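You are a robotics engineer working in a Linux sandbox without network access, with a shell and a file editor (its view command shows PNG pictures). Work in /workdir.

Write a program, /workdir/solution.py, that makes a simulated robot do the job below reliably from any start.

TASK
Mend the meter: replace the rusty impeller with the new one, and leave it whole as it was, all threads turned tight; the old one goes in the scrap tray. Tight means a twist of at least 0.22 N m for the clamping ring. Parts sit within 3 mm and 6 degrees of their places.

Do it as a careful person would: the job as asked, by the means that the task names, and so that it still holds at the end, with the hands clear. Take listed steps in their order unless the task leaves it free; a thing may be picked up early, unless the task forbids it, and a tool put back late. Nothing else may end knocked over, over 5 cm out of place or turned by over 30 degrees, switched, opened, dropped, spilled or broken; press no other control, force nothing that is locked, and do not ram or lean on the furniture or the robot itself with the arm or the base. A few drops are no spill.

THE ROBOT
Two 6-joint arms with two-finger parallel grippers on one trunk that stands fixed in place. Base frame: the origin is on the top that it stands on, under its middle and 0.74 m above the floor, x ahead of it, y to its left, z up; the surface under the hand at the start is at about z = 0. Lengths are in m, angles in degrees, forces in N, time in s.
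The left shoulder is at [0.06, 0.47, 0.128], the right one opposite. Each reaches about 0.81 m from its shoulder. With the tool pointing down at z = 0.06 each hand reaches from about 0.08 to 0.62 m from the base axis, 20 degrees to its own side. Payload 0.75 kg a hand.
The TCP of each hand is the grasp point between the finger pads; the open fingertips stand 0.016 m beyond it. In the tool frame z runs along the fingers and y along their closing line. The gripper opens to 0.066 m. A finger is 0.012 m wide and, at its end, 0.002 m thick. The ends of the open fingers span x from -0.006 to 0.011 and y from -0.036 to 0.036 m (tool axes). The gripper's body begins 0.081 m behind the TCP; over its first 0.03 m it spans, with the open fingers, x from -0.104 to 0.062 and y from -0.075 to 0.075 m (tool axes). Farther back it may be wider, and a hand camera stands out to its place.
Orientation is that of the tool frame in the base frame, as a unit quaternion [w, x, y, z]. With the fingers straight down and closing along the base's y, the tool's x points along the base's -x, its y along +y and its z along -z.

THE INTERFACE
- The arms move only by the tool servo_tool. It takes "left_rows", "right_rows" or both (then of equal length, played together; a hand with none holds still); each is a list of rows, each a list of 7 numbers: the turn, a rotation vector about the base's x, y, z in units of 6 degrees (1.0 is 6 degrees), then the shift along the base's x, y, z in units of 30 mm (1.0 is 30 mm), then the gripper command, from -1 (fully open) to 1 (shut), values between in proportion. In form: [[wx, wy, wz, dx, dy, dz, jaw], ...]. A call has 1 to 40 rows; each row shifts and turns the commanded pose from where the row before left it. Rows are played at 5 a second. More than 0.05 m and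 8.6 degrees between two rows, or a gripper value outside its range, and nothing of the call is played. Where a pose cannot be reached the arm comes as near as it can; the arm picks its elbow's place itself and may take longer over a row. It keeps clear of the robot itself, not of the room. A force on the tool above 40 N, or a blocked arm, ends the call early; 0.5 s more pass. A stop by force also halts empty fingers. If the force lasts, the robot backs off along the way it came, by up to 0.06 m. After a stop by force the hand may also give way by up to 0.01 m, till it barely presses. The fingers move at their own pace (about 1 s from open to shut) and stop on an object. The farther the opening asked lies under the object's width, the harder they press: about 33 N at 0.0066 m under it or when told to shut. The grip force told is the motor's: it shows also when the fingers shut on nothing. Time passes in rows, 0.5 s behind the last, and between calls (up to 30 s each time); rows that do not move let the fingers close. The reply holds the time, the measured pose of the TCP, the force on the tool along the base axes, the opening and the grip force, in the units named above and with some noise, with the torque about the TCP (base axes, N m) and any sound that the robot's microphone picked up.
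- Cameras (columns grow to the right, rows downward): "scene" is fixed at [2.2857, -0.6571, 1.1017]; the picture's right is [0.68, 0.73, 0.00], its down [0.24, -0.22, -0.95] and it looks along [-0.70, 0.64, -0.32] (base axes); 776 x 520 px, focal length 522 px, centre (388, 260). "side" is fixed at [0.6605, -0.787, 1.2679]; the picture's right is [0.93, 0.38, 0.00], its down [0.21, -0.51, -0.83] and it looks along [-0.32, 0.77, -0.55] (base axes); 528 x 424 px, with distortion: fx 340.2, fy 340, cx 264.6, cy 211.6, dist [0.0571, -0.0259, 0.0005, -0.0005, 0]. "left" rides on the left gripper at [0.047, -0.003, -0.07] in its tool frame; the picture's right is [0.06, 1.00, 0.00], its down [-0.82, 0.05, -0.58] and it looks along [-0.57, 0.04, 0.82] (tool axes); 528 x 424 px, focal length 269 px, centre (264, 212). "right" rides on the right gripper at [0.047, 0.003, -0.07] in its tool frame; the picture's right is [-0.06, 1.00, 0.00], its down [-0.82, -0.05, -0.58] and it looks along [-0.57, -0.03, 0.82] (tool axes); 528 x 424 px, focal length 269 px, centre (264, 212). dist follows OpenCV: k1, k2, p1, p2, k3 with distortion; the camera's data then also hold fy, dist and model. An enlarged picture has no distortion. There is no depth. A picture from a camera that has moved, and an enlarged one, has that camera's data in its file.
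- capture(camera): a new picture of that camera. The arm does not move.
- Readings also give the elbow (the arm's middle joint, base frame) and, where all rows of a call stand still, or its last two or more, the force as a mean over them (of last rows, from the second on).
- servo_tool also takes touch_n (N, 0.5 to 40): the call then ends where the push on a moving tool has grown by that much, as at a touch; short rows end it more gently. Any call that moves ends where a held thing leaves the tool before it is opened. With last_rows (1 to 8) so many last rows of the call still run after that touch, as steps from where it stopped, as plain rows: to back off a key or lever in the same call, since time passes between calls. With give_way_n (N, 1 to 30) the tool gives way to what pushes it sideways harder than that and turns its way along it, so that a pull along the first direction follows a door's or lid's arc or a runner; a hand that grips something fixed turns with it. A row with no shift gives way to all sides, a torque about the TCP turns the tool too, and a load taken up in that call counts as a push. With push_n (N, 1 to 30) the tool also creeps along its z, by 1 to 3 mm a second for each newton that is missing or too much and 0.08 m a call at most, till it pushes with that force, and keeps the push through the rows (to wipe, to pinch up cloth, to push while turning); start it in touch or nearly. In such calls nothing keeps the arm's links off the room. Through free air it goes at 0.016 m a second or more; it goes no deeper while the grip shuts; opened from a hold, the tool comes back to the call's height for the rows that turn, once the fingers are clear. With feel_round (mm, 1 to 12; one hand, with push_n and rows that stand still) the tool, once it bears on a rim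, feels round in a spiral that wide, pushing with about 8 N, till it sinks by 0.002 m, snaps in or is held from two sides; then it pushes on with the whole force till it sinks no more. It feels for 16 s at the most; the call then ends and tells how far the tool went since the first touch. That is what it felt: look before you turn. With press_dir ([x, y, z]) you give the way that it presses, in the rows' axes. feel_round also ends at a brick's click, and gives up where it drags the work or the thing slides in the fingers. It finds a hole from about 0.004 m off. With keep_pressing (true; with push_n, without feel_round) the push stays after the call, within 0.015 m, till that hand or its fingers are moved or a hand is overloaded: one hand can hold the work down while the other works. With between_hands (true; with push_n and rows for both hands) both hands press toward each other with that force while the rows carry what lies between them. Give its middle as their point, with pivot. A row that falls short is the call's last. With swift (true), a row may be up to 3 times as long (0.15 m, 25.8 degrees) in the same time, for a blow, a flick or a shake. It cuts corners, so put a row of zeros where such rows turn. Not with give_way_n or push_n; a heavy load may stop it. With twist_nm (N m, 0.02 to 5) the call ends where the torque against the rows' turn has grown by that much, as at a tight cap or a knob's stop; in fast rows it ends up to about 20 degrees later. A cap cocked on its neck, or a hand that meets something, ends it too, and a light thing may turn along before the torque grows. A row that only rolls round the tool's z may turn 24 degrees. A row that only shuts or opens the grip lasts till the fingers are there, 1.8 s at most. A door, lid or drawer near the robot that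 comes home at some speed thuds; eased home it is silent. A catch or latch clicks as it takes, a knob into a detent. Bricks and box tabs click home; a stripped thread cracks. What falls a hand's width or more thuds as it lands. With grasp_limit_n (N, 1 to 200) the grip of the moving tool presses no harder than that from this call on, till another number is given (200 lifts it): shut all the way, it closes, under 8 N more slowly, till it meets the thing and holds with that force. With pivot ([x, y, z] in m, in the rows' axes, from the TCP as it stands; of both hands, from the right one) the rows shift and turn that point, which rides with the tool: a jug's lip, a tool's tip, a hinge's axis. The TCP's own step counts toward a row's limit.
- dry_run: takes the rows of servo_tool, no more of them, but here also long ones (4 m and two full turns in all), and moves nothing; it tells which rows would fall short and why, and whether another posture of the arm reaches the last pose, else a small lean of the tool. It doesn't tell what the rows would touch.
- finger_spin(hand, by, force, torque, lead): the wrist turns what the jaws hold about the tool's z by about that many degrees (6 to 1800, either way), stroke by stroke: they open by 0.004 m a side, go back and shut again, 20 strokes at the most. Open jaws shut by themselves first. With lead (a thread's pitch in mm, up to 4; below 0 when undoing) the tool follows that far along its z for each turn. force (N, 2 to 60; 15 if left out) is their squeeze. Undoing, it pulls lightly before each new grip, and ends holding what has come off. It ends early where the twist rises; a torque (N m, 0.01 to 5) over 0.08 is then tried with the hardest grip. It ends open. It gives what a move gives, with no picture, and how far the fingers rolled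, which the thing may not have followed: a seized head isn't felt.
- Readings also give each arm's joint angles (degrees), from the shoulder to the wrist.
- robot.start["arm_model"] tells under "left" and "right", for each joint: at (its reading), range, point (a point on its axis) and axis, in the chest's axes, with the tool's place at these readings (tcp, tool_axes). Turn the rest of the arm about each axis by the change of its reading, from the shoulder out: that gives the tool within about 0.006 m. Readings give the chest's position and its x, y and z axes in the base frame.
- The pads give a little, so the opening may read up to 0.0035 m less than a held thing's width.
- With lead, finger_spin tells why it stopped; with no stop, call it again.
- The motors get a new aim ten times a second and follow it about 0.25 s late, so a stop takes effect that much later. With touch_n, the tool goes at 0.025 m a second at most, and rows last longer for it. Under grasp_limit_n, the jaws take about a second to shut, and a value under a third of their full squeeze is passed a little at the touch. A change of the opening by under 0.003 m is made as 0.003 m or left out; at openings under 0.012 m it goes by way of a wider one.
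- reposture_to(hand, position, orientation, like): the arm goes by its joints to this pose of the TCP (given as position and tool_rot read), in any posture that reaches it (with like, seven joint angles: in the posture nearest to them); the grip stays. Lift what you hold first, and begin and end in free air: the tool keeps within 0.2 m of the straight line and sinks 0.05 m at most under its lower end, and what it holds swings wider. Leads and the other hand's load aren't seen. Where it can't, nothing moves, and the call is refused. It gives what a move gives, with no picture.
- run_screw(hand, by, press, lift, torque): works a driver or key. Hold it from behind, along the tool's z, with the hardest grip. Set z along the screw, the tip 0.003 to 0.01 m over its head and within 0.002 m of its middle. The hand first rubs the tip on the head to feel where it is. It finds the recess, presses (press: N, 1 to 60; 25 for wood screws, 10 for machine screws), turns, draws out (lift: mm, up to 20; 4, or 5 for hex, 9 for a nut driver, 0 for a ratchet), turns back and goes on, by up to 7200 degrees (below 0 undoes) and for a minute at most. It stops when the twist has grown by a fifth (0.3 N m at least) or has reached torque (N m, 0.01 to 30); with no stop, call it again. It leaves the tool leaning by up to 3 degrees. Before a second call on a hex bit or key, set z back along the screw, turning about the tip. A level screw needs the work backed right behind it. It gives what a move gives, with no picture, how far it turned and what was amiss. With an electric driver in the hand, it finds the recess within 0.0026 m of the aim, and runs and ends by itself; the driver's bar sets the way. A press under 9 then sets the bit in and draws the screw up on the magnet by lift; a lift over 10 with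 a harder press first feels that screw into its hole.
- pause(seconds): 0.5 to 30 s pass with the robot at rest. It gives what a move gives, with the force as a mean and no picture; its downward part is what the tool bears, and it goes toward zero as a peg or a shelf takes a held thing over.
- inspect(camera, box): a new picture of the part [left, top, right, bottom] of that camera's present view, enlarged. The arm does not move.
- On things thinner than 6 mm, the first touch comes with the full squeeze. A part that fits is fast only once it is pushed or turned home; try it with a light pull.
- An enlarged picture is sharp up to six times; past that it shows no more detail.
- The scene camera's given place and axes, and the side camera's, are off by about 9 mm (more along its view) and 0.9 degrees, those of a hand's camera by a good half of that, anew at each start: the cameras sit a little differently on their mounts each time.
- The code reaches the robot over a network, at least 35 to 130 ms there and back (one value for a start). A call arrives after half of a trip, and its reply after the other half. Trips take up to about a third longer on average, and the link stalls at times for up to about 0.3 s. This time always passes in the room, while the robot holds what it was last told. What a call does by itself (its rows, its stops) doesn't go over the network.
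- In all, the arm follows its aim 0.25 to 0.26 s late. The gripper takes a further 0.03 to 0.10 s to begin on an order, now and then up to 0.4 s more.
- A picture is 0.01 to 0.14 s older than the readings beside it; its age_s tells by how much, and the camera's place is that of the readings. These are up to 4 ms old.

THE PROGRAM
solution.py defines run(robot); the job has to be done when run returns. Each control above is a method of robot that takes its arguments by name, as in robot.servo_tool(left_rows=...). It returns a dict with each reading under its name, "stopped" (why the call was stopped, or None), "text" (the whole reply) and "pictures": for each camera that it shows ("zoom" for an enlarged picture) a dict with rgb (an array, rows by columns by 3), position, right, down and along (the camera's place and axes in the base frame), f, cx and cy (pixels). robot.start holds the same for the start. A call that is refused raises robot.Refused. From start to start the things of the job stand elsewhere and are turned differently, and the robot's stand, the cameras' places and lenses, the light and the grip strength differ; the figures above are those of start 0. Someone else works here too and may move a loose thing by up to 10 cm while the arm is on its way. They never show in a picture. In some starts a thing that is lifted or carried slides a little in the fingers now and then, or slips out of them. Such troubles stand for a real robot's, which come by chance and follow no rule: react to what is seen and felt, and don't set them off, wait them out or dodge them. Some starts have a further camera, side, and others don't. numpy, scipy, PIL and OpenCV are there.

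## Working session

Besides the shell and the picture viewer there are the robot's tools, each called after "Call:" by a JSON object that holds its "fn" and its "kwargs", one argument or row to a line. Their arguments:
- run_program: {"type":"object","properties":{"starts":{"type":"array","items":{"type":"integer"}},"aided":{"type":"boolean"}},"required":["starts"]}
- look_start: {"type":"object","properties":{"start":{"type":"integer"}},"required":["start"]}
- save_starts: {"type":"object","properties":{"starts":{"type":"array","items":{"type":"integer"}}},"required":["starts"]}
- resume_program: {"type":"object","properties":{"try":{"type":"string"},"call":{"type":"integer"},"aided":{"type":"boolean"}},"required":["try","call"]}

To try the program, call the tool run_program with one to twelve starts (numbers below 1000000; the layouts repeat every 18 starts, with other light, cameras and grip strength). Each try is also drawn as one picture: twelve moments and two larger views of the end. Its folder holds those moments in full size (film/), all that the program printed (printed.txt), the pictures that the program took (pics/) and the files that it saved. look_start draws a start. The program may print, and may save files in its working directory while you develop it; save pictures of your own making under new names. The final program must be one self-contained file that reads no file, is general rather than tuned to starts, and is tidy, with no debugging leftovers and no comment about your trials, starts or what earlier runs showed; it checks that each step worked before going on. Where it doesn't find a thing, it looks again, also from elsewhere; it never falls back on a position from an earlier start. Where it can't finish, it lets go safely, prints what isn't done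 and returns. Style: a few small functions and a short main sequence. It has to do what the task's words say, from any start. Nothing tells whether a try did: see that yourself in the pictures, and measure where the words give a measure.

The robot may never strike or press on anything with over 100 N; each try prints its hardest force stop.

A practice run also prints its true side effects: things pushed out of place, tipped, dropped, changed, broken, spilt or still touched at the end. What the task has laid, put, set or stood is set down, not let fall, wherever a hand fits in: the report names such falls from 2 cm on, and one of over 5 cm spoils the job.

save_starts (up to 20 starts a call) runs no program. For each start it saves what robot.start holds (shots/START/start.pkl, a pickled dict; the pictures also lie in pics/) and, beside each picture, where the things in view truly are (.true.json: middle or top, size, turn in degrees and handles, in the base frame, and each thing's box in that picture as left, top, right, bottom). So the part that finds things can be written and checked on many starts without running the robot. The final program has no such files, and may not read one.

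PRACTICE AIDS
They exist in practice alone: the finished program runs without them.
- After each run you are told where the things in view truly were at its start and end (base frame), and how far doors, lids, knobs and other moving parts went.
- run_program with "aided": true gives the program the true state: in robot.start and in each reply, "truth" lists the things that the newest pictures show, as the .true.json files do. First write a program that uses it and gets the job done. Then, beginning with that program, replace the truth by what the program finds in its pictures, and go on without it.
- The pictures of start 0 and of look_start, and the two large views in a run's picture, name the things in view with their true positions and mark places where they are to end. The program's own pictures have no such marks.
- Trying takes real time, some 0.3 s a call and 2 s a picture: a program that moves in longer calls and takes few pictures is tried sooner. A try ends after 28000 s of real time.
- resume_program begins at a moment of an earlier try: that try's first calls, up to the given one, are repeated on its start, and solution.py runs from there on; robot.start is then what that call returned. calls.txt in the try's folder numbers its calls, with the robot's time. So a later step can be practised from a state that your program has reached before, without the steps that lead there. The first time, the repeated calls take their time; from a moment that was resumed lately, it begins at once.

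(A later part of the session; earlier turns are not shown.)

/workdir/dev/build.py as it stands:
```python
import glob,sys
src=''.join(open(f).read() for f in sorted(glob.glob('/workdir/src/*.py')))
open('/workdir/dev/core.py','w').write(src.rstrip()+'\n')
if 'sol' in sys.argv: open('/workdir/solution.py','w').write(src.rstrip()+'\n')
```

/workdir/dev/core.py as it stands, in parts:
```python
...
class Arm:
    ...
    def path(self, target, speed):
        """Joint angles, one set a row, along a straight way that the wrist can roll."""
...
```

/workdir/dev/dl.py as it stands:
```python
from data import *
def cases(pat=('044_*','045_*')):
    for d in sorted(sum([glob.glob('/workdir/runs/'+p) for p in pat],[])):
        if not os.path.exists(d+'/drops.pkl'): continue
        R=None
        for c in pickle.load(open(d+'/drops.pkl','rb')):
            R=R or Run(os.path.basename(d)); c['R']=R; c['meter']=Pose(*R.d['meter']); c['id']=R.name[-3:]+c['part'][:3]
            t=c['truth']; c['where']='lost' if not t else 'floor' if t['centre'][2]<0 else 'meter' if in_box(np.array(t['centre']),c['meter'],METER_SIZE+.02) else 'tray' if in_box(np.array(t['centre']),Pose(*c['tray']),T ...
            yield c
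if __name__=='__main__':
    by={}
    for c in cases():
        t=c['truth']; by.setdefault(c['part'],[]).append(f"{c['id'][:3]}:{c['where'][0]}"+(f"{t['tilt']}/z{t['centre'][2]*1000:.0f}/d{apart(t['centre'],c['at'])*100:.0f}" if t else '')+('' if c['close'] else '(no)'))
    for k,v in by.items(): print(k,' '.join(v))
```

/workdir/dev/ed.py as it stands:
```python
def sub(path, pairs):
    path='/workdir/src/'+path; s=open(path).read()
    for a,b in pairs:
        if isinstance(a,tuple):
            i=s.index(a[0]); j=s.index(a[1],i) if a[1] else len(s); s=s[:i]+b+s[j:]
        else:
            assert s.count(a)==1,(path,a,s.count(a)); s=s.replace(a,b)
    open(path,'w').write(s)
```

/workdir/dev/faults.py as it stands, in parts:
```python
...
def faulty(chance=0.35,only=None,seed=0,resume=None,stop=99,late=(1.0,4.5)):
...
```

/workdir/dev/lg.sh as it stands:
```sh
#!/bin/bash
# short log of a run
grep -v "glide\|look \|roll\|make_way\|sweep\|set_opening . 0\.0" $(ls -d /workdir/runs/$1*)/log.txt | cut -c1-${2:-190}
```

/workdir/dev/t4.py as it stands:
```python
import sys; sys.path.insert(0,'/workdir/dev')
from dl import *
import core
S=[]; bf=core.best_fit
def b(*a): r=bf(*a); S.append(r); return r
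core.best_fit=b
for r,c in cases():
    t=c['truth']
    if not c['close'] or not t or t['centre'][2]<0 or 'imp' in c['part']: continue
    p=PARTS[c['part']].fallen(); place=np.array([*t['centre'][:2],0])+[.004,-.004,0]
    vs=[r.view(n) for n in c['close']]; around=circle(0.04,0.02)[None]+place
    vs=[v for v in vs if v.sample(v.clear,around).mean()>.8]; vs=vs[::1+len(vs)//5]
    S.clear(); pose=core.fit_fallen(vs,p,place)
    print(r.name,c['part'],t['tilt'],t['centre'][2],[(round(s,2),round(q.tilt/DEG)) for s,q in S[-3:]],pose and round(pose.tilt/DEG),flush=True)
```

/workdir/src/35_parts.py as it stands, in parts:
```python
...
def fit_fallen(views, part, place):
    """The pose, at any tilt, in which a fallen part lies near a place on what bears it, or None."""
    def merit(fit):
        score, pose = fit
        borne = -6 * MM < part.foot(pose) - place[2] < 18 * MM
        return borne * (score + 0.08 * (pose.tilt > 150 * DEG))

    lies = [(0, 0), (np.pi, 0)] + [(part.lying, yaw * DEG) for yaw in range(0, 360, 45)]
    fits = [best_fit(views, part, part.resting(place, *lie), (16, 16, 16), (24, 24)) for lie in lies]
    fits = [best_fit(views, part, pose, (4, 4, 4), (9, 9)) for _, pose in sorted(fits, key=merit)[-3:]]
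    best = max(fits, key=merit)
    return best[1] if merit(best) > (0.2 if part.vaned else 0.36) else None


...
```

```bash
cd /workdir; sed -i "s/for r,c in cases():/for c in cases():/; s/    t=c\['truth'\]/    t=c['truth']; r=c['R']/; s/print(r.name,c\['part'\]/print(c['id'],c['part'],c['where']/" dev/t4.py; timeout 570 python3 dev/t4.py | sort -k2,2 -k4,4n
```

```text
405hoo hood bench 0 0.027 [(np.float64(0.43), 160), (np.float64(0.4), 165), (np.float64(0.73), 1)] 1
406hoo hood bench 0 0.027 [(np.float64(0.45), 161), (np.float64(0.42), 164), (np.float64(0.74), 0)] 0
410hoo hood bench 0 0.027 [(np.float64(0.38), 154), (np.float64(0.24), 126), (np.float64(0.72), 0)] 0
409hoo hood bench 13 0.034 [(np.float64(0.34), 148), (np.float64(0.36), 153), (np.float64(0.71), 13)] 13
403hoo hood bench 18 0.036 [(np.float64(0.15), 95), (np.float64(0.38), 157), (np.float64(0.75), 17)] 17
401hoo hood bench 100 0.032 [(np.float64(0.22), 93), (np.float64(0.52), 99), (np.float64(0.52), 99)] 99
402hoo hood bench 100 0.032 [(np.float64(0.15), 16), (np.float64(0.49), 101), (np.float64(0.49), 100)] 101
404hoo hood bench 100 0.032 [(np.float64(0.22), 171), (np.float64(0.44), 101), (np.float64(0.43), 101)] 101
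407hoo hood bench 100 0.032 [(np.float64(0.33), 75), (np.float64(0.48), 99), (np.float64(0.48), 99)] 99
408hoo hood bench 100 0.032 [(np.float64(0.24), 170), (np.float64(0.51), 100), (np.float64(0.51), 100)] 100
411hoo hood bench 180 0.027 [(np.float64(0.31), 88), (np.float64(0.36), 22), (np.float64(0.68), 180)] 180
405pla plate bench 0 0.014 [(np.float64(0.44), 169), (np.float64(0.4), 157), (np.float64(0.57), 1)] 1
408pla plate bench 0 0.014 [(np.float64(0.43), 160), (np.float64(0.43), 160), (np.float64(0.58), 1)] 1
400pla plate bench 90 0.021 [(np.float64(0.26), 144), (np.float64(0.38), 96), (np.float64(0.38), 95)] 95
401pla plate bench 122 0.017 [(np.float64(0.59), 123), (np.float64(0.59), 123), (np.float64(0.59), 123)] 123
402pla plate bench 122 0.017 [(np.float64(0.54), 124), (np.float64(0.54), 123), (np.float64(0.54), 123)] 124
403pla plate bench 122 0.017 [(np.float64(0.55), 123), (np.float64(0.55), 123), (np.float64(0.55), 123)] 123
404pla plate bench 122 0.017 [(np.float64(0.54), 124), (np.float64(0.53), 123), (np.float64(0.53), 123)] 124
406pla plate bench 122 0.017 [(np.float64(0.63), 123), (np.float64(0.63), 122), (np.float64(0.63), 122)] 123
407pla plate bench 122 0.017 [(np.float64(0.57), 123), (np.float64(0.57), 123), (np.float64(0.57), 123)] 123
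410pla plate bench 122 0.017 [(np.float64(0.6), 123), (np.float64(0.59), 123), (np.float64(0.59), 123)] 123
409pla plate bench 180 0.014 [(np.float64(0.68), 170), (np.float64(0.68), 170), (np.float64(0.7), 175)] 175
402reg register bench 0 0.013 [(np.float64(0.29), 136), (np.float64(0.42), 175), (np.float64(0.72), 1)] 1
404reg register bench 0 0.013 [(np.float64(0.29), 138), (np.float64(0.41), 179), (np.float64(0.72), 1)] 1
405reg register bench 0 0.013 [(np.float64(0.28), 142), (np.float64(0.42), 174), (np.float64(0.72), 1)] 1
406reg register bench 0 0.013 [(np.float64(0.29), 87), (np.float64(0.42), 176), (np.float64(0.71), 1)] 1
408reg register bench 0 0.013 [(np.float64(0.33), 130), (np.float64(0.42), 175), (np.float64(0.74), 1)] 1
411reg register bench 90 0.024 [(np.float64(0.36), 97), (np.float64(0.52), 90), (np.float64(0.52), 90)] 90
407reg register bench 164 0.019 [(np.float64(0.21), 90), (np.float64(0.7), 14), (np.float64(0.74), 165)] 165
401reg register bench 180 0.013 [(np.float64(0.46), 149), (np.float64(0.68), 0), (np.float64(0.74), 179)] 179
409reg register bench 180 0.013 [(np.float64(0.42), 145), (np.float64(0.68), 0), (np.float64(0.74), 179)] 179
410reg register bench 180 0.013 [(np.float64(0.28), 117), (np.float64(0.72), 2), (np.float64(0.75), 179)] 179
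401rin ring bench 0 0.008 [(np.float64(0.33), 153), (np.float64(0.42), 172), (np.float64(0.59), 0)] 0
402rin ring bench 0 0.008 [(np.float64(0.14), 54), (np.float64(0.42), 171), (np.float64(0.58), 1)] 1
403rin ring bench 0 0.008 [(np.float64(0.36), 28), (np.float64(0.46), 175), (np.float64(0.61), 1)] 1
404rin ring bench 0 0.008 [(np.float64(0.33), 33), (np.float64(0.41), 177), (np.float64(0.58), 1)] 1
405rin ring bench 0 0.008 [(np.float64(0.32), 148), (np.float64(0.42), 174), (np.float64(0.58), 1)] 1
409rin ring bench 0 0.008 [(np.float64(0.39), 28), (np.float64(0.44), 171), (np.float64(0.58), 1)] 1
410rin ring bench 0 0.008 [(np.float64(0.28), 144), (np.float64(0.42), 176), (np.float64(0.57), 2)] 2
400rin ring bench 168 0.014 [(np.float64(0.41), 30), (np.float64(0.53), 7), (np.float64(0.56), 169)] 169
```

```bash
cd /workdir; cat > solution.py <<'E'
import sys; sys.path.insert(0,'/workdir/dev')
from faults import *
run=faulty(0.6,late=(0.3,2.0))
E
```

```text
(no output)
```

Call:
{"fn": "run_program", "kwargs": {
  "starts": [420,426,427,428,429,430],
  "aided": true
}}

```text
start 420: the program ran to its end; ended at 1151 s after 706 calls; force stops 0; side effects: none; picture: runs/052_start420/film.png
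truly, at the start (base frame, m): new impeller middle [0.124, -0.029, 0.025], turned 13.0 degrees; meter register middle [0.245, 0.05, 0.087], turned 90.0 degrees; meter hood middle [0.245, 0.05, 0.077], turned 90.0 degrees; scrap top [0.02, 0.19, 0.004], turned 90.0 degrees; scrap tray middle [0.02, 0.19, 0.015], turned 90.0 degrees
truly, at the end (base frame, m): new impeller middle [0.246, 0.049, 0.053], turned 23.0 degrees; meter register middle [0.245, 0.049, 0.087], turned 88.0 degrees; meter hood middle [0.245, 0.05, 0.077], turned 89.0 degrees; rusty impeller middle [0.013, 0.193, 0.029], turned 86.0 degrees; scrap top [0.02, 0.19, 0.004], turned 90.0 degrees
Trying again: the held thing left the tool (injected)
Trying again: the held thing left the tool (injected)
Trying again: the held thing left the tool (injected)
Trying again: the held thing left the tool (injected)
Trying again: the held thing left the tool (injected)
Trying again: the held thing left the tool (injected)
Trying again: the held thing left the tool (injected)
The meter is mended.

start 426: the program ran to its end; ended at 1068 s after 678 calls; force stops 0; side effects: none; picture: runs/052_start426/film.png
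truly, at the start (base frame, m): new impeller middle [0.126, -0.04, 0.025], turned 89.0 degrees; meter register middle [0.18, -0.244, 0.087], turned -45.0 degrees; meter hood middle [0.18, -0.244, 0.077], turned -45.0 degrees; scrap top [0.438, -0.184, 0.004], turned -45.0 degrees; scrap tray middle [0.438, -0.184, 0.015], turned -45.0 degrees
truly, at the end (base frame, m): new impeller middle [0.181, -0.243, 0.053], turned 89.0 degrees; meter register middle [0.18, -0.244, 0.087], turned -46.0 degrees; meter hood middle [0.18, -0.244, 0.077], turned -44.0 degrees; rusty impeller middle [0.442, -0.184, 0.029], turned -45.0 degrees; scrap top [0.438, -0.184, 0.004], turned -45.0 degrees; scrap tray middle [0.438, -0.184, 0.015], turned -45.0 degrees
Trying again: the held thing left the tool (injected)
Trying again: the held thing left the tool (injected)
Trying again: the held thing left the tool (injected)
Trying again: the held thing left the tool (injected)
Trying again: the held thing left the tool (injected)
Trying again: the held thing left the tool (injected)
The meter is mended.

start 427: the program ran to its end; ended at 947 s after 603 calls; force stops 0; side effects: none; picture: runs/052_start427/film.png
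truly, at the start (base frame, m): new impeller middle [0.31, 0.193, 0.025], turned -112.0 degrees; meter register middle [0.18, 0.244, 0.087], turned -135.0 degrees; meter hood middle [0.18, 0.244, 0.077], turned -135.0 degrees; scrap top [0.24, -0.014, 0.004], turned -135.0 degrees
truly, at the end (base frame, m): new impeller middle [0.18, 0.243, 0.053], turned -117.0 degrees; meter register middle [0.181, 0.243, 0.087], turned -131.0 degrees; meter hood middle [0.18, 0.244, 0.077], turned -134.0 degrees; rusty impeller middle [0.244, -0.014, 0.029], turned -135.0 degrees; scrap top [0.24, -0.014, 0.004], turned -135.0 degrees
Trying again: the held thing left the tool (injected)
Trying again: the held thing left the tool (injected)
Trying again: the held thing left the tool (injected)
Trying again: the held thing left the tool (injected)
The meter is mended.

start 428: the program ran to its end; ended at 1238 s after 758 calls; force stops 0; side effects: none; picture: runs/052_start428/film.png
truly, at the start (base frame, m): new impeller middle [0.136, -0.109, 0.025], turned -7.0 degrees; meter hood middle [0.11, -0.244, 0.077], turned -45.0 degrees; scrap top [0.368, -0.184, 0.004], turned -45.0 degrees; scrap tray middle [0.368, -0.184, 0.015], turned -45.0 degrees
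truly, at the end (base frame, m): new impeller middle [0.11, -0.244, 0.053], turned -5.0 degrees; meter hood middle [0.11, -0.244, 0.077], turned -42.0 degrees; rusty impeller middle [0.375, -0.184, 0.029], turned -40.0 degrees; scrap top [0.368, -0.184, 0.004], turned -45.0 degrees; scrap tray middle [0.368, -0.184, 0.015], turned -45.0 degrees
Trying again: the held thing left the tool (injected)
Trying again: the held thing left the tool (injected)
Trying again: the held thing left the tool (injected)
Trying again: the plate is not where it was
Trying again: the held thing left the tool (injected)
Trying again: the held thing left the tool (injected)
Trying again: the register has been turned
Trying again: the held thing left the tool (injected)
The meter is mended.

start 429: the program ran to its end; ended at 1121 s after 697 calls; force stops 0; side effects: none; picture: runs/052_start429/film.png
truly, at the start (base frame, m): new impeller middle [0.095, 0.03, 0.025], turned -147.0 degrees; meter register middle [0.245, 0.0, 0.087], turned 90.0 degrees; meter hood middle [0.245, 0.0, 0.077], turned 90.0 degrees; scrap top [0.02, 0.14, 0.004], turned 90.0 degrees; scrap tray middle [0.02, 0.14, 0.015], turned 90.0 degrees
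truly, at the end (base frame, m): new impeller middle [0.244, 0.0, 0.053], turned -179.0 degrees; meter register middle [0.245, 0.0, 0.087], turned 92.0 degrees; meter hood middle [0.245, 0.0, 0.077], turned 92.0 degrees; rusty impeller middle [0.014, 0.142, 0.029], turned 74.0 degrees; scrap top [0.02, 0.14, 0.004], turned 90.0 degrees
Trying again: the held thing left the tool (injected)
Trying again: the held thing left the tool (injected)
Trying again: the held thing left the tool (injected)
Trying again: the held thing left the tool (injected)
Trying again: the held thing left the tool (injected)
The meter is mended.

start 430: the program ran to its end; ended at 1044 s after 641 calls; force stops 0; side effects: none; picture: runs/052_start430/film.png
truly, at the start (base frame, m): new impeller middle [0.039, -0.191, 0.025], turned 97.0 degrees; meter register middle [0.245, 0.0, 0.087], turned 90.0 degrees; meter hood middle [0.245, 0.0, 0.077], turned 90.0 degrees; scrap top [0.02, 0.14, 0.004], turned 90.0 degrees; scrap tray middle [0.02, 0.14, 0.015], turned 90.0 degrees
truly, at the end (base frame, m): new impeller middle [0.245, 0.001, 0.053], turned 97.0 degrees; meter register middle [0.246, 0.0, 0.087], turned 88.0 degrees; meter hood middle [0.245, 0.0, 0.077], turned 90.0 degrees; rusty impeller middle [0.011, 0.141, 0.029], turned 91.0 degrees; scrap top [0.02, 0.14, 0.004], turned 90.0 degrees
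Trying again: the held thing left the tool (injected)
Trying again: the held thing left the tool (injected)
Trying again: the held thing left the tool (injected)
Trying again: the held thing left the tool (injected)
Trying again: the held thing left the tool (injected)
The meter is mended.
```

```bash
cd /workdir; cat > dev/ev.sh <<'E'
#!/bin/bash
for d in /workdir/runs/$1*; do echo == $(basename $d); grep "INJECT\|FALLEN\|PRINT\|SHORT\|NOFIT\|MOVED\|Trace" $d/log.txt | grep -v "(injected)" | sed 's/  */ /g; s/^ //; s/\[[0-9, ]*\] //; s/ impeller//' | cut -d' ' -f1,3- | cut -c1-150; done
E
chmod +x dev/ev.sh; dev/ev.sh 052
```

```text
== 052_start420
50 #### INJECT hood
66 FALLEN hood [241.8 47.2 50. ] [0.26 0.32 0.67] TRUE [0.245, 0.05, 0.078] tilt 0 err [-3.1 -2.8 0. ] tilt 1 foot 50
168 #### INJECT ring
185 FALLEN ring [241.8 47.2 58. ] [0.28 0.41 0.59] TRUE [0.245, 0.05, 0.071] tilt 0 err [-3.3 -2.8 -0.5] tilt 0 foot 62
235 #### INJECT plate
252 FALLEN plate [241.8 47.2 56. ] [0.53 0.41 0.63] TRUE [0.245, 0.05, 0.07] tilt 1 err [-3.6 -2.7 -1.5] tilt 1 foot 54
289 #### INJECT rusty
305 FALLEN rusty [241.8 47.2 28. ] [0.22 0.23 0.38] TRUE [0.245, 0.051, 0.053] tilt 0 err [-3.1 -3.6 -0.1] tilt 1 foot 27
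350 #### INJECT new
359 ** MOVED new [0.124, -0.029, 0.025] [0.12, -0.033, 0.025] 13.0 23.0
387 FALLEN new [117. -36. 0.] [0.16 0.17 0.4 ] TRUE [0.12, -0.033, 0.025] tilt 0 err [-2.3 -3.3 0.8] tilt 1 foot 0
474 #### INJECT ring
506 FALLEN ring [246. 243. 0.] [0.33 0.44 0.59] TRUE [0.251, 0.245, 0.008] tilt 0 err [-5.2 -3. 0.3] tilt 2 foot -1
601 #### INJECT register
633 FALLEN register [369. 183. 0.] [0.38 0.42 0.72] TRUE [0.374, 0.187, 0.013] tilt 0 err [-4. -2.3 1.4] tilt 2 foot 1
702 PRINT The meter is mended.
== 052_start426
72 #### INJECT register
89 FALLEN register [ 176.5 -240. 74. ] [0.28 0.39 0.67] TRUE [0.18, -0.243, 0.087] tilt 0 err [-3.8 3.5 0.1] tilt 1 foot 74
166 #### INJECT ring
182 FALLEN ring [ 176.5 -240. 58. ] [0.17 0.39 0.58] TRUE [0.18, -0.244, 0.071] tilt 0 err [-3.5 3.9 -0.7] tilt 1 foot 62
318 #### INJECT plate
350 FALLEN plate [231. -3. 0.] [0.37 0.43 0.56] TRUE [0.236, -0.006, 0.014] tilt 0 err [-4.5 3.1 -0.6] tilt 2 foot -1
396 #### INJECT ring
427 FALLEN ring [ 309. -378. 0.] [0.4 0.44 0.59] TRUE [0.314, -0.383, 0.008] tilt 0 err [-3.8 4.8 0.1] tilt 0 foot -0
528 #### INJECT register
560 FALLEN register [ -9. -219. 0.] [0.32 0.42 0.72] TRUE [-0.007, -0.223, 0.013] tilt 0 err [-3. 3.6 0.8] tilt 1 foot 0
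604 #### INJECT hood
636 FALLEN hood [ 258. -114. 0.] [0.38 0.44 0.74] TRUE [0.263, -0.118, 0.027] tilt 0 err [-4. 3.2 -0.5] tilt 0 foot -1
674 PRINT The meter is mended.
== 052_start427
139 #### INJECT ring
156 FALLEN ring [184.3 244.4 58. ] [0.31 0.37 0.57] TRUE [0.18, 0.244, 0.071] tilt 0 err [ 4.3 0.3 -0.6] tilt 0 foot 62
254 #### INJECT new
262 ** MOVED new [0.31, 0.193, 0.025] [0.313, 0.189, 0.025] -112.0 -118.0
284 FALLEN new [318. 189. 0.] [0.14 0.15 0.43] TRUE [0.313, 0.189, 0.025] tilt 0 err [3.3 0.4 0.3] tilt 1 foot -0
334 #### INJECT plate
366 FALLEN plate [447. 393. 0.] [0.43 0.43 0.55] TRUE [0.441, 0.394, 0.014] tilt 0 err [ 4. -2.8 -0.7] tilt 2 foot -1
413 #### INJECT ring
444 FALLEN ring [387. 282. 0.] [0.39 0.43 0.58] TRUE [0.384, 0.282, 0.008] tilt 0 err [ 3.1 -1. 0. ] tilt 1 foot -1
599 PRINT The meter is mended.
== 052_start428
77 #### INJECT register
94 FALLEN register [ 107.1 -244.9 74. ] [0.19 0.39 0.68] TRUE [0.109, -0.244, 0.087] tilt 0 err [-2.5 -1.4 0.4] tilt 1 foot 74
170 #### INJECT ring
187 FALLEN ring [ 107.1 -244.9 58. ] [0.18 0.39 0.58] TRUE [0.11, -0.244, 0.071] tilt 0 err [-2.8 -0.9 -0.4] tilt 0 foot 62
264 #### INJECT rusty
280 FALLEN rusty [ 107.1 -244.9 28. ] [0.22 0.22 0.41] TRUE [0.11, -0.245, 0.053] tilt 0 err [-2.9 -0.6 -0.5] tilt 1 foot 27
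348 NOFIT plate pic 348 [0.01 0.04] step ([ 377. -394.8 30. ] y135 t0.0) TRUE [0.328, -0.393, 0.014] tilt 0
348 PRINT Trying again: the plate is not where it was
378 FALLEN plate [ 315. -393. 0.] [0.42 0.4 0.56] TRUE [0.319, -0.392, 0.014] tilt 0 err [-3.2 0.1 -0.5] tilt 2 foot -1
428 #### INJECT ring
459 FALLEN ring [-132. -147. 0.] [0.3 0.42 0.59] TRUE [-0.131, -0.147, 0.008] tilt 0 err [-1.7 -1.6 0.2] tilt 0 foot -0
568 #### INJECT register
600 FALLEN register [ 357. -318. 0.] [0.22 0.68 0.75] TRUE [0.362, -0.316, 0.013] tilt 180 err [-3.6 -0.1 -1.1] tilt 180 foot -1
656 PRINT Trying again: the register has been turned
685 FALLEN register [ 378. -438. 0.] [0.35 0.41 0.71] TRUE [0.38, -0.437, 0.013] tilt 0 err [-3.2 0.1 0.4] tilt 1 foot -0
729 #### INJECT hood
754 PRINT The meter is mended.
== 052_start429
173 #### INJECT plate
190 FALLEN plate [243.1 -1.8 56. ] [0.51 0.49 0.6 ] TRUE [0.245, 0.0, 0.07] tilt 1 err [-2.1 -1.7 -0.6] tilt 2 foot 55
230 #### INJECT rusty
251 FALLEN rusty [243.1 -1.8 28. ] [0.23 0.21 0.39] TRUE [0.245, 0.0, 0.053] tilt 0 err [-2.4 -1.8 -0.5] tilt 1 foot 27
304 #### INJECT new
313 ** MOVED new [0.095, 0.03, 0.025] [0.138, -0.03, 0.013] -147.0 -79.0
336 FALLEN new [138. -30. 0.] [0.16 0.3 0.29] TRUE [0.138, -0.03, 0.013] tilt 107 err [-2.3 -1.1 -0.4] tilt 108 foot -1
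363 ** MOVED new [0.138, -0.03, 0.013] [0.353, -0.398, 0.013] -79.0 -160.0
381 ** MOVED new [0.353, -0.398, 0.013] [0.354, -0.401, 0.025] -160.0 -178.0
428 #### INJECT plate
460 FALLEN plate [ 354. -183. 0.] [0.42 0.41 0.55] TRUE [0.358, -0.18, 0.014] tilt 0 err [-2.7 -1.1 -0.4] tilt 2 foot -1
507 #### INJECT ring
538 FALLEN ring [ 240. -195. 0.] [0.35 0.42 0.56] TRUE [0.242, -0.195, 0.008] tilt 0 err [-1.3 -1. -0.1] tilt 2 foot -1
693 PRINT The meter is mended.
== 052_start430
50 #### INJECT hood
66 FALLEN hood [248.7 2. 50. ] [0.32 0.29 0.63] TRUE [0.245, 0.0, 0.078] tilt 0 err [ 3.8 1.9 -1. ] tilt 0 foot 50
165 #### INJECT ring
182 FALLEN ring [248.7 2. 58. ] [0.3 0.4 0.57] TRUE [0.245, 0.0, 0.071] tilt 0 err [ 3.7 1.9 -0.7] tilt 1 foot 62
245 #### INJECT plate
262 FALLEN plate [248.7 2. 56. ] [0.47 0.47 0.54] TRUE [0.245, 0.002, 0.072] tilt 15 err [3.3 2.2 0. ] tilt 13 foot 55
374 #### INJECT plate
406 FALLEN plate [324. 294. 0.] [0.41 0.43 0.51] TRUE [0.316, 0.294, 0.014] tilt 0 err [ 7.7 -0.3 -0.6] tilt 2 foot -1
534 #### INJECT register
567 FALLEN register [261. 198. 0.] [0.2 0.4 0.64] TRUE [0.256, 0.197, 0.013] tilt 0 err [6.3 0.8 1.9] tilt 1 foot 2
637 PRINT The meter is mended.
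```

```bash
cd /workdir/dev; python3 - <<'E'
from ed import sub
sub('35_parts.py',[("(0.2 if part.vaned else 0.36)","(0.2 if part.vaned else 0.41)")])
E
cd ..; python3 dev/build.py; cat > solution.py <<'E'
import sys; sys.path.insert(0,'/workdir/dev')
from faults import *
run=faulty(0.3,late=(1.5,5.0))
E
df -h /workdir | tail -1; du -sh runs
```

```text
/dev/vda        252G   38G   45G  46% /
31G	runs
```

Call:
{"fn": "run_program", "kwargs": {
  "starts": [423,431,432,433,434,435,436,437,438,439],
  "aided": true
}}

```text
start 423: the program ran to its end; ended at 233 s after 142 calls; force stops 0; side effects: wm hood on the floor; picture: runs/053_start423/film.png
truly, at the start (base frame, m): new impeller middle [0.025, -0.224, 0.025], turned -89.0 degrees; meter register middle [0.245, 0.0, 0.087], turned 90.0 degrees; meter hood middle [0.245, 0.0, 0.077], turned 90.0 degrees; scrap top [0.02, 0.14, 0.004], turned 90.0 degrees; scrap tray middle [0.02, 0.14, 0.015], turned 90.0 degrees
truly, at the end (base frame, m): new impeller middle [0.025, -0.224, 0.025], turned -89.0 degrees; meter register middle [0.245, 0.0, 0.087], turned 90.0 degrees; clamping ring middle [0.245, 0.0, 0.066], turned 90.0 degrees; meter hood middle [1.691, -1.598, -0.708], turned -76.0 degrees; scrap top [0.02, 0.14, 0.004], turned 90.0 degrees
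Trying again: the held thing left the tool (injected)
Stopped: the hood is nowhere to be seen. Not done: lay_aside hood, lay_aside register, lay_aside ring, lay_aside plate, scrap rusty impeller, refit new impeller, refit plate, refit ring, refit register, refit hood

start 431: the program ran to its end; ended at 972 s after 596 calls; force stops 0; side effects: none; picture: runs/053_start431/film.png
truly, at the start (base frame, m): new impeller middle [0.255, 0.152, 0.025], turned 21.0 degrees; meter register middle [0.11, 0.244, 0.087], turned -135.0 degrees; meter hood middle [0.11, 0.244, 0.077], turned -135.0 degrees; scrap top [0.17, -0.014, 0.004], turned -135.0 degrees
truly, at the end (base frame, m): meter register middle [0.11, 0.244, 0.087], turned -134.0 degrees; meter hood middle [0.11, 0.244, 0.077], turned -135.0 degrees; rusty impeller middle [0.165, -0.017, 0.029], turned -135.0 degrees; scrap top [0.17, -0.014, 0.004], turned -135.0 degrees
Trying again: the held thing left the tool (injected)
Trying again: stopped in row 3 (left hand): the held thing left the tool
Trying again: the held thing left the tool (injected)
Trying again: the held thing left the tool (injected)
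The meter is mended.

start 432: the program ran to its end; ended at 1300 s after 737 calls; force stops 0; side effects: none; picture: runs/053_start432/film.png
truly, at the start (base frame, m): new impeller middle [0.141, -0.167, 0.025], turned 99.0 degrees; meter register middle [0.245, 0.0, 0.087], turned 90.0 degrees; meter hood middle [0.245, 0.0, 0.077], turned 90.0 degrees; scrap top [0.02, 0.14, 0.004], turned 90.0 degrees; scrap tray middle [0.02, 0.14, 0.015], turned 90.0 degrees
truly, at the end (base frame, m): new impeller middle [0.244, 0.001, 0.053], turned 96.0 degrees; meter register middle [0.245, -0.001, 0.087], turned 85.0 degrees; clamping ring middle [0.245, 0.0, 0.066], turned -152.0 degrees; meter hood middle [0.422, -0.061, 0.027], turned 101.0 degrees; rusty impeller middle [0.014, 0.14, 0.029], turned 89.0 degrees; scrap top [0.02, 0.14, 0.004], turned 90.0 degrees
Trying again: the held thing left the tool (injected)
Trying again: the register has been turned
Trying again: the held thing left the tool (injected)
Trying again: the new impeller is not where it was
Trying again: the held thing left the tool (injected)
Trying again: the hood is not where it was
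Stopped: the hood is out of reach. Not done: refit hood

start 433: the program ran to its end; ended at 245 s after 149 calls; force stops 0; side effects: wm hood on the floor; picture: runs/053_start433/film.png
truly, at the start (base frame, m): new impeller middle [0.129, -0.061, 0.025], turned -60.0 degrees; meter register middle [0.245, 0.0, 0.087], turned 90.0 degrees; meter hood middle [0.245, 0.0, 0.077], turned 90.0 degrees; scrap top [0.02, 0.14, 0.004], turned 90.0 degrees; scrap tray middle [0.02, 0.14, 0.015], turned 90.0 degrees
truly, at the end (base frame, m): new impeller middle [0.129, -0.061, 0.025], turned -60.0 degrees; meter register middle [0.245, 0.0, 0.087], turned 90.0 degrees; clamping ring middle [0.245, 0.0, 0.066], turned 90.0 degrees; meter hood middle [1.223, -1.362, -0.708], turned 127.0 degrees; scrap top [0.02, 0.14, 0.004], turned 90.0 degrees
Trying again: the held thing left the tool (injected)
Stopped: the hood is nowhere to be seen. Not done: lay_aside hood, lay_aside register, lay_aside ring, lay_aside plate, scrap rusty impeller, refit new impeller, refit plate, refit ring, refit register, refit hood

start 434: the program ran to its end; ended at 635 s after 366 calls; force stops 0; side effects: none; picture: runs/053_start434/film.png
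truly, at the start (base frame, m): new impeller middle [0.15, -0.16, 0.025], turned 50.0 degrees; meter register middle [0.244, 0.032, 0.087], turned 135.0 degrees; meter hood middle [0.244, 0.032, 0.077], turned 135.0 degrees; scrap top [0.151, -0.028, 0.004], turned 135.0 degrees; scrap tray middle [0.151, -0.028, 0.015], turned 135.0 degrees; water meter leaflet middle [-0.114, -0.154, 0.133], turned 141.0 degrees
truly, at the end (base frame, m): new impeller middle [0.15, -0.16, 0.025], turned 50.0 degrees; sealing plate middle [0.244, 0.032, 0.07], turned 135.0 degrees; meter register middle [0.27, 0.195, 0.013], turned 135.0 degrees; clamping ring middle [0.198, 0.068, 0.058], turned -165.0 degrees; meter hood middle [0.364, 0.124, 0.027], turned -122.0 degrees; scrap top [0.151, -0.028, 0.004], turned 135.0 degrees
Trying again: the held thing left the tool (injected)
Trying again: the held thing left the tool (injected)
Stopped: the ring is nowhere to be seen. Not done: lay_aside ring, lay_aside plate, scrap rusty impeller, refit new impeller, refit plate, refit ring, refit register, refit hood

start 435: the program ran to its end; ended at 247 s after 148 calls; force stops 0; side effects: wm hood on the floor; picture: runs/053_start435/film.png
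truly, at the start (base frame, m): new impeller middle [0.149, -0.082, 0.025], turned 137.0 degrees; meter register middle [0.245, 0.0, 0.087], turned 90.0 degrees; meter hood middle [0.245, 0.0, 0.077], turned 90.0 degrees; scrap top [0.02, 0.14, 0.004], turned 90.0 degrees; scrap tray middle [0.02, 0.14, 0.015], turned 90.0 degrees
truly, at the end (base frame, m): new impeller middle [0.149, -0.082, 0.025], turned 137.0 degrees; meter register middle [0.245, 0.0, 0.087], turned 90.0 degrees; clamping ring middle [0.245, 0.0, 0.066], turned 90.0 degrees; meter hood middle [1.387, -0.904, -0.708], turned 83.0 degrees; scrap top [0.02, 0.14, 0.004], turned 90.0 degrees
Trying again: the held thing left the tool (injected)
Stopped: the hood is nowhere to be seen. Not done: lay_aside hood, lay_aside register, lay_aside ring, lay_aside plate, scrap rusty impeller, refit new impeller, refit plate, refit ring, refit register, refit hood

start 436: the program ran to its end; ended at 246 s after 145 calls; force stops 0; side effects: wm hood on the floor; picture: runs/053_start436/film.png
truly, at the start (base frame, m): new impeller middle [0.123, -0.055, 0.025], turned 176.0 degrees; meter register middle [0.245, 0.0, 0.087], turned 90.0 degrees; meter hood middle [0.245, 0.0, 0.077], turned 90.0 degrees; scrap tray middle [0.02, 0.14, 0.015], turned 90.0 degrees
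truly, at the end (base frame, m): new impeller middle [0.123, -0.055, 0.025], turned 176.0 degrees; meter register middle [0.245, 0.0, 0.087], turned 90.0 degrees; clamping ring middle [0.245, 0.0, 0.066], turned 90.0 degrees; meter hood middle [0.201, 0.23, -0.708], turned 72.0 degrees
Trying again: the held thing left the tool (injected)
Stopped: the hood is nowhere to be seen. Not done: lay_aside hood, lay_aside register, lay_aside ring, lay_aside plate, scrap rusty impeller, refit new impeller, refit plate, refit ring, refit register, refit hood

start 437: the program ran to its end; ended at 252 s after 150 calls; force stops 0; side effects: wm hood on the floor; picture: runs/053_start437/film.png
truly, at the start (base frame, m): new impeller middle [0.067, -0.067, 0.025], turned 90.0 degrees; meter register middle [0.173, -0.103, 0.087], turned 45.0 degrees; meter hood middle [0.173, -0.103, 0.077], turned 45.0 degrees; scrap top [0.113, 0.156, 0.004], turned 45.0 degrees; scrap tray middle [0.113, 0.156, 0.015], turned 45.0 degrees
truly, at the end (base frame, m): new impeller middle [0.067, -0.067, 0.025], turned 90.0 degrees; meter register middle [0.173, -0.103, 0.087], turned 45.0 degrees; clamping ring middle [0.173, -0.103, 0.066], turned 45.0 degrees; meter hood middle [0.642, -1.047, -0.708], turned -179.0 degrees; scrap top [0.113, 0.156, 0.004], turned 45.0 degrees
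Trying again: the held thing left the tool (injected)
Stopped: the hood is nowhere to be seen. Not done: lay_aside hood, lay_aside register, lay_aside ring, lay_aside plate, scrap rusty impeller, refit new impeller, refit plate, refit ring, refit register, refit hood

start 438: the program ran to its end; ended at 1250 s after 740 calls; force stops 0; side effects: none; picture: runs/053_start438/film.png
truly, at the start (base frame, m): new impeller middle [0.124, -0.029, 0.025], turned 13.0 degrees; meter register middle [0.245, 0.05, 0.087], turned 90.0 degrees; meter hood middle [0.245, 0.05, 0.077], turned 90.0 degrees; scrap top [0.02, 0.19, 0.004], turned 90.0 degrees; scrap tray middle [0.02, 0.19, 0.015], turned 90.0 degrees
truly, at the end (base frame, m): new impeller middle [0.246, 0.051, 0.053], turned 14.0 degrees; meter register middle [0.245, 0.049, 0.087], turned 89.0 degrees; meter hood middle [0.245, 0.05, 0.077], turned 89.0 degrees; rusty impeller middle [0.01, 0.194, 0.029], turned 81.0 degrees; scrap top [0.02, 0.19, 0.004], turned 90.0 degrees
Trying again: the held thing left the tool (injected)
Trying again: stopped in row 2 (left hand): the held thing left the tool
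Trying again: the held thing left the tool (injected)
Trying again: the register has been turned
The meter is mended.

start 439: the program ran to its end; ended at 1875 s after 1097 calls; force stops 0; side effects: none; picture: runs/053_start439/film.png
truly, at the start (base frame, m): new impeller middle [0.141, -0.071, 0.025], turned 142.0 degrees; meter register middle [0.245, 0.0, 0.087], turned 90.0 degrees; meter hood middle [0.245, 0.0, 0.077], turned 90.0 degrees; scrap top [0.02, 0.14, 0.004], turned 90.0 degrees; scrap tray middle [0.02, 0.14, 0.015], turned 90.0 degrees
truly, at the end (base frame, m): new impeller middle [0.245, 0.001, 0.053], turned 134.0 degrees; meter register middle [0.245, 0.0, 0.087], turned 90.0 degrees; meter hood middle [0.245, 0.0, 0.077], turned 93.0 degrees; rusty impeller middle [0.015, 0.14, 0.029], turned -75.0 degrees; scrap top [0.02, 0.14, 0.004], turned 90.0 degrees
Trying again: the held thing left the tool (injected)
Trying again: the arm cannot get there
Trying again: the arm cannot get there
Trying again: the arm cannot get there
Trying again: the register has been turned
Trying again: the held thing left the tool (injected)
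Trying again: the held thing left the tool (injected)
Trying again: the register is not where it was
Trying again: the held thing left the tool (injected)
The meter is mended.
```

```bash
cd /workdir; dev/ev.sh 053_start432 | tail -14; dev/lg.sh 053_start432 160 | grep "lay_aside\|lower.*hood\|pick.*hood" | head; dev/ev.sh 053_start434; dev/ev.sh 053_start439 | sed -n 1,22p
```

```text
286 #### INJECT ring
302 FALLEN ring [243.1 -1.7 58. ] [0.36 0.41 0.59] TRUE [0.245, 0.0, 0.071] tilt 0 err [-1.7 -1.7 -0.4] tilt 1 foot 62
425 ** MOVED new [0.141, -0.167, 0.025] [0.091, -0.222, 0.025] 99.0 96.0
425 NOFIT new pic 425 [0.02 0.04] step ([ 141.2 -169.5 52. ] y-0 t0.0) TRUE [0.091, -0.222, 0.025] tilt 0
425 PRINT Trying again: the new is not where it was
455 FALLEN new [ 93. -225. 0.] [0.16 0.21 0.45] TRUE [0.091, -0.222, 0.025] tilt 0 err [ 1.4 -3.3 0.3] tilt 1 foot -0
539 #### INJECT ring
556 NOFALLEN ring [243.1 -1.7 58. ] [0.27 0.17 0.17] TRUE [0.357, -0.103, 0.008] tilt 0
556 NOFALLEN ring [243.1 -1.7 84. ] [0.09 0.19 0.23] TRUE [0.357, -0.103, 0.008] tilt 0
581 FALLEN ring [ 354. -102. 0.] [0.36 0.46 0.59] TRUE [0.357, -0.103, 0.008] tilt 0 err [-1.4 -0.2 0.1] tilt 1 foot -0
703 NOFIT hood pic 703 [0.01 0.21] step ([377.8 -68.1 50. ] y91 t0.0) TRUE [0.422, -0.061, 0.027] tilt 0
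703 PRINT Trying again: the hood is not where it was
733 FALLEN hood [420. -60. 0.] [0.41 0.45 0.72] TRUE [0.422, -0.061, 0.027] tilt 0 err [-2.2 0.4 -0.7] tilt 0 foot -1
733 PRINT Stopped: the hood is out of reach. Not done: refit hood
  40   65.0  lay_aside hood
  40   65.0   pick right hood ([378. -69.  50.] y91 t0.0)
  64   95.8  lay_aside register
 233  381.7  lay_aside ring
 352  620.5  lay_aside plate
 699 1232.7   pick right hood ([243.1  -1.7 100. ] y91 t0.0)
== 053_start434
54 #### INJECT hood
72 NOFALLEN hood [243.7 32. 50. ] [0.13 0.15 0.14] TRUE [0.298, 0.085, 0.033] tilt 165
72 NOFALLEN hood [243.7 32. 100. ] [0.06 0.1 0.14] TRUE [0.298, 0.085, 0.033] tilt 165
97 FALLEN hood [306. 93. 0.] [0.46 0.41 0.71] TRUE [0.298, 0.085, 0.033] tilt 165 err [-0.7 -0.8 -0.6] tilt 165 foot -1
259 #### INJECT ring
276 NOFALLEN ring [243.7 32. 58. ] [0.19 0.16 0.21] TRUE [0.198, 0.068, 0.058] tilt 0
276 NOFALLEN ring [243.7 32. 84. ] [0.15 0.13 0.17] TRUE [0.198, 0.068, 0.058] tilt 0
301 NOFALLEN ring [171. 57. 0.] [0.23 0.15 0.22] TRUE [0.198, 0.068, 0.058] tilt 0
364 PRINT Stopped: the ring is nowhere to be seen. Not done: lay_aside ring, lay_aside plate, scrap rusty, refit new impeller, refit plate, refit ring
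== 053_start439
78 #### INJECT register
95 NOFALLEN register [247.1 -3.1 74. ] [0.13 0.13 0.19] TRUE [0.28, -0.345, 0.013] tilt 0
95 NOFALLEN register [247.1 -3.1 84. ] [0.15 0.19 0.19] TRUE [0.28, -0.345, 0.013] tilt 0
120 FALLEN register [60. -6. 0.] [0.31 0.22 0.46] TRUE [0.28, -0.345, 0.013] tilt 0 err [-231.8 344.3 17.3] tilt 136 foot 5
124 !! SHORT ["right hand out of reach, approached as far as the arm can: row 3 (row 3: the arm would meet the robot's body; short by 0.004 m and 0.0 
124 PRINT Trying again: the arm cannot get there
140 NOFALLEN register [247.1 -3.1 74. ] [0.19 0.19 0.2 ] TRUE [0.28, -0.345, 0.013] tilt 0
140 NOFALLEN register [247.1 -3.1 84. ] [0.2 0.14 0.19] TRUE [0.28, -0.345, 0.013] tilt 0
165 FALLEN register [66. 0. 0.] [0.3 0.24 0.49] TRUE [0.28, -0.345, 0.013] tilt 0 err [-229.2 343.3 19.5] tilt 137 foot 8
171 !! SHORT ["right hand out of reach, approached as far as the arm can: row 1 (row 1: the arm would meet the robot's body; short by 0.006 m and 0.0 
171 PRINT Trying again: the arm cannot get there
187 NOFALLEN register [247.1 -3.1 74. ] [0.19 0.19 0.19] TRUE [0.28, -0.345, 0.013] tilt 0
187 NOFALLEN register [247.1 -3.1 84. ] [0.15 0.19 0.19] TRUE [0.28, -0.345, 0.013] tilt 0
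212 FALLEN register [66. 0. 0.] [0.33 0.25 0.5 ] TRUE [0.28, -0.345, 0.013] tilt 0 err [-231.2 345.6 17.9] tilt 136 foot 6
218 !! SHORT ["right hand out of reach, approached as far as the arm can: row 1 (row 1: the arm would meet the robot's body; short by 0.009 m and 1.0 
218 PRINT Trying again: the arm cannot get there
234 NOFALLEN register [247.1 -3.1 74. ] [0.12 0.19 0.19] TRUE [0.28, -0.345, 0.013] tilt 0
234 NOFALLEN register [247.1 -3.1 84. ] [0.13 0.19 0.19] TRUE [0.28, -0.345, 0.013] tilt 0
259 NOFALLEN register [66. 0. 0.] [0.31 0.31 0.31] TRUE [0.28, -0.345, 0.013] tilt 0
277 NOFALLEN register [303. 78. 0.] [0.06 0.19 0.14] TRUE [0.28, -0.345, 0.013] tilt 0
294 NOFALLEN register [144. -75. 0.] [0.15 0.12 0.14] TRUE [0.28, -0.345, 0.013] tilt 0
```

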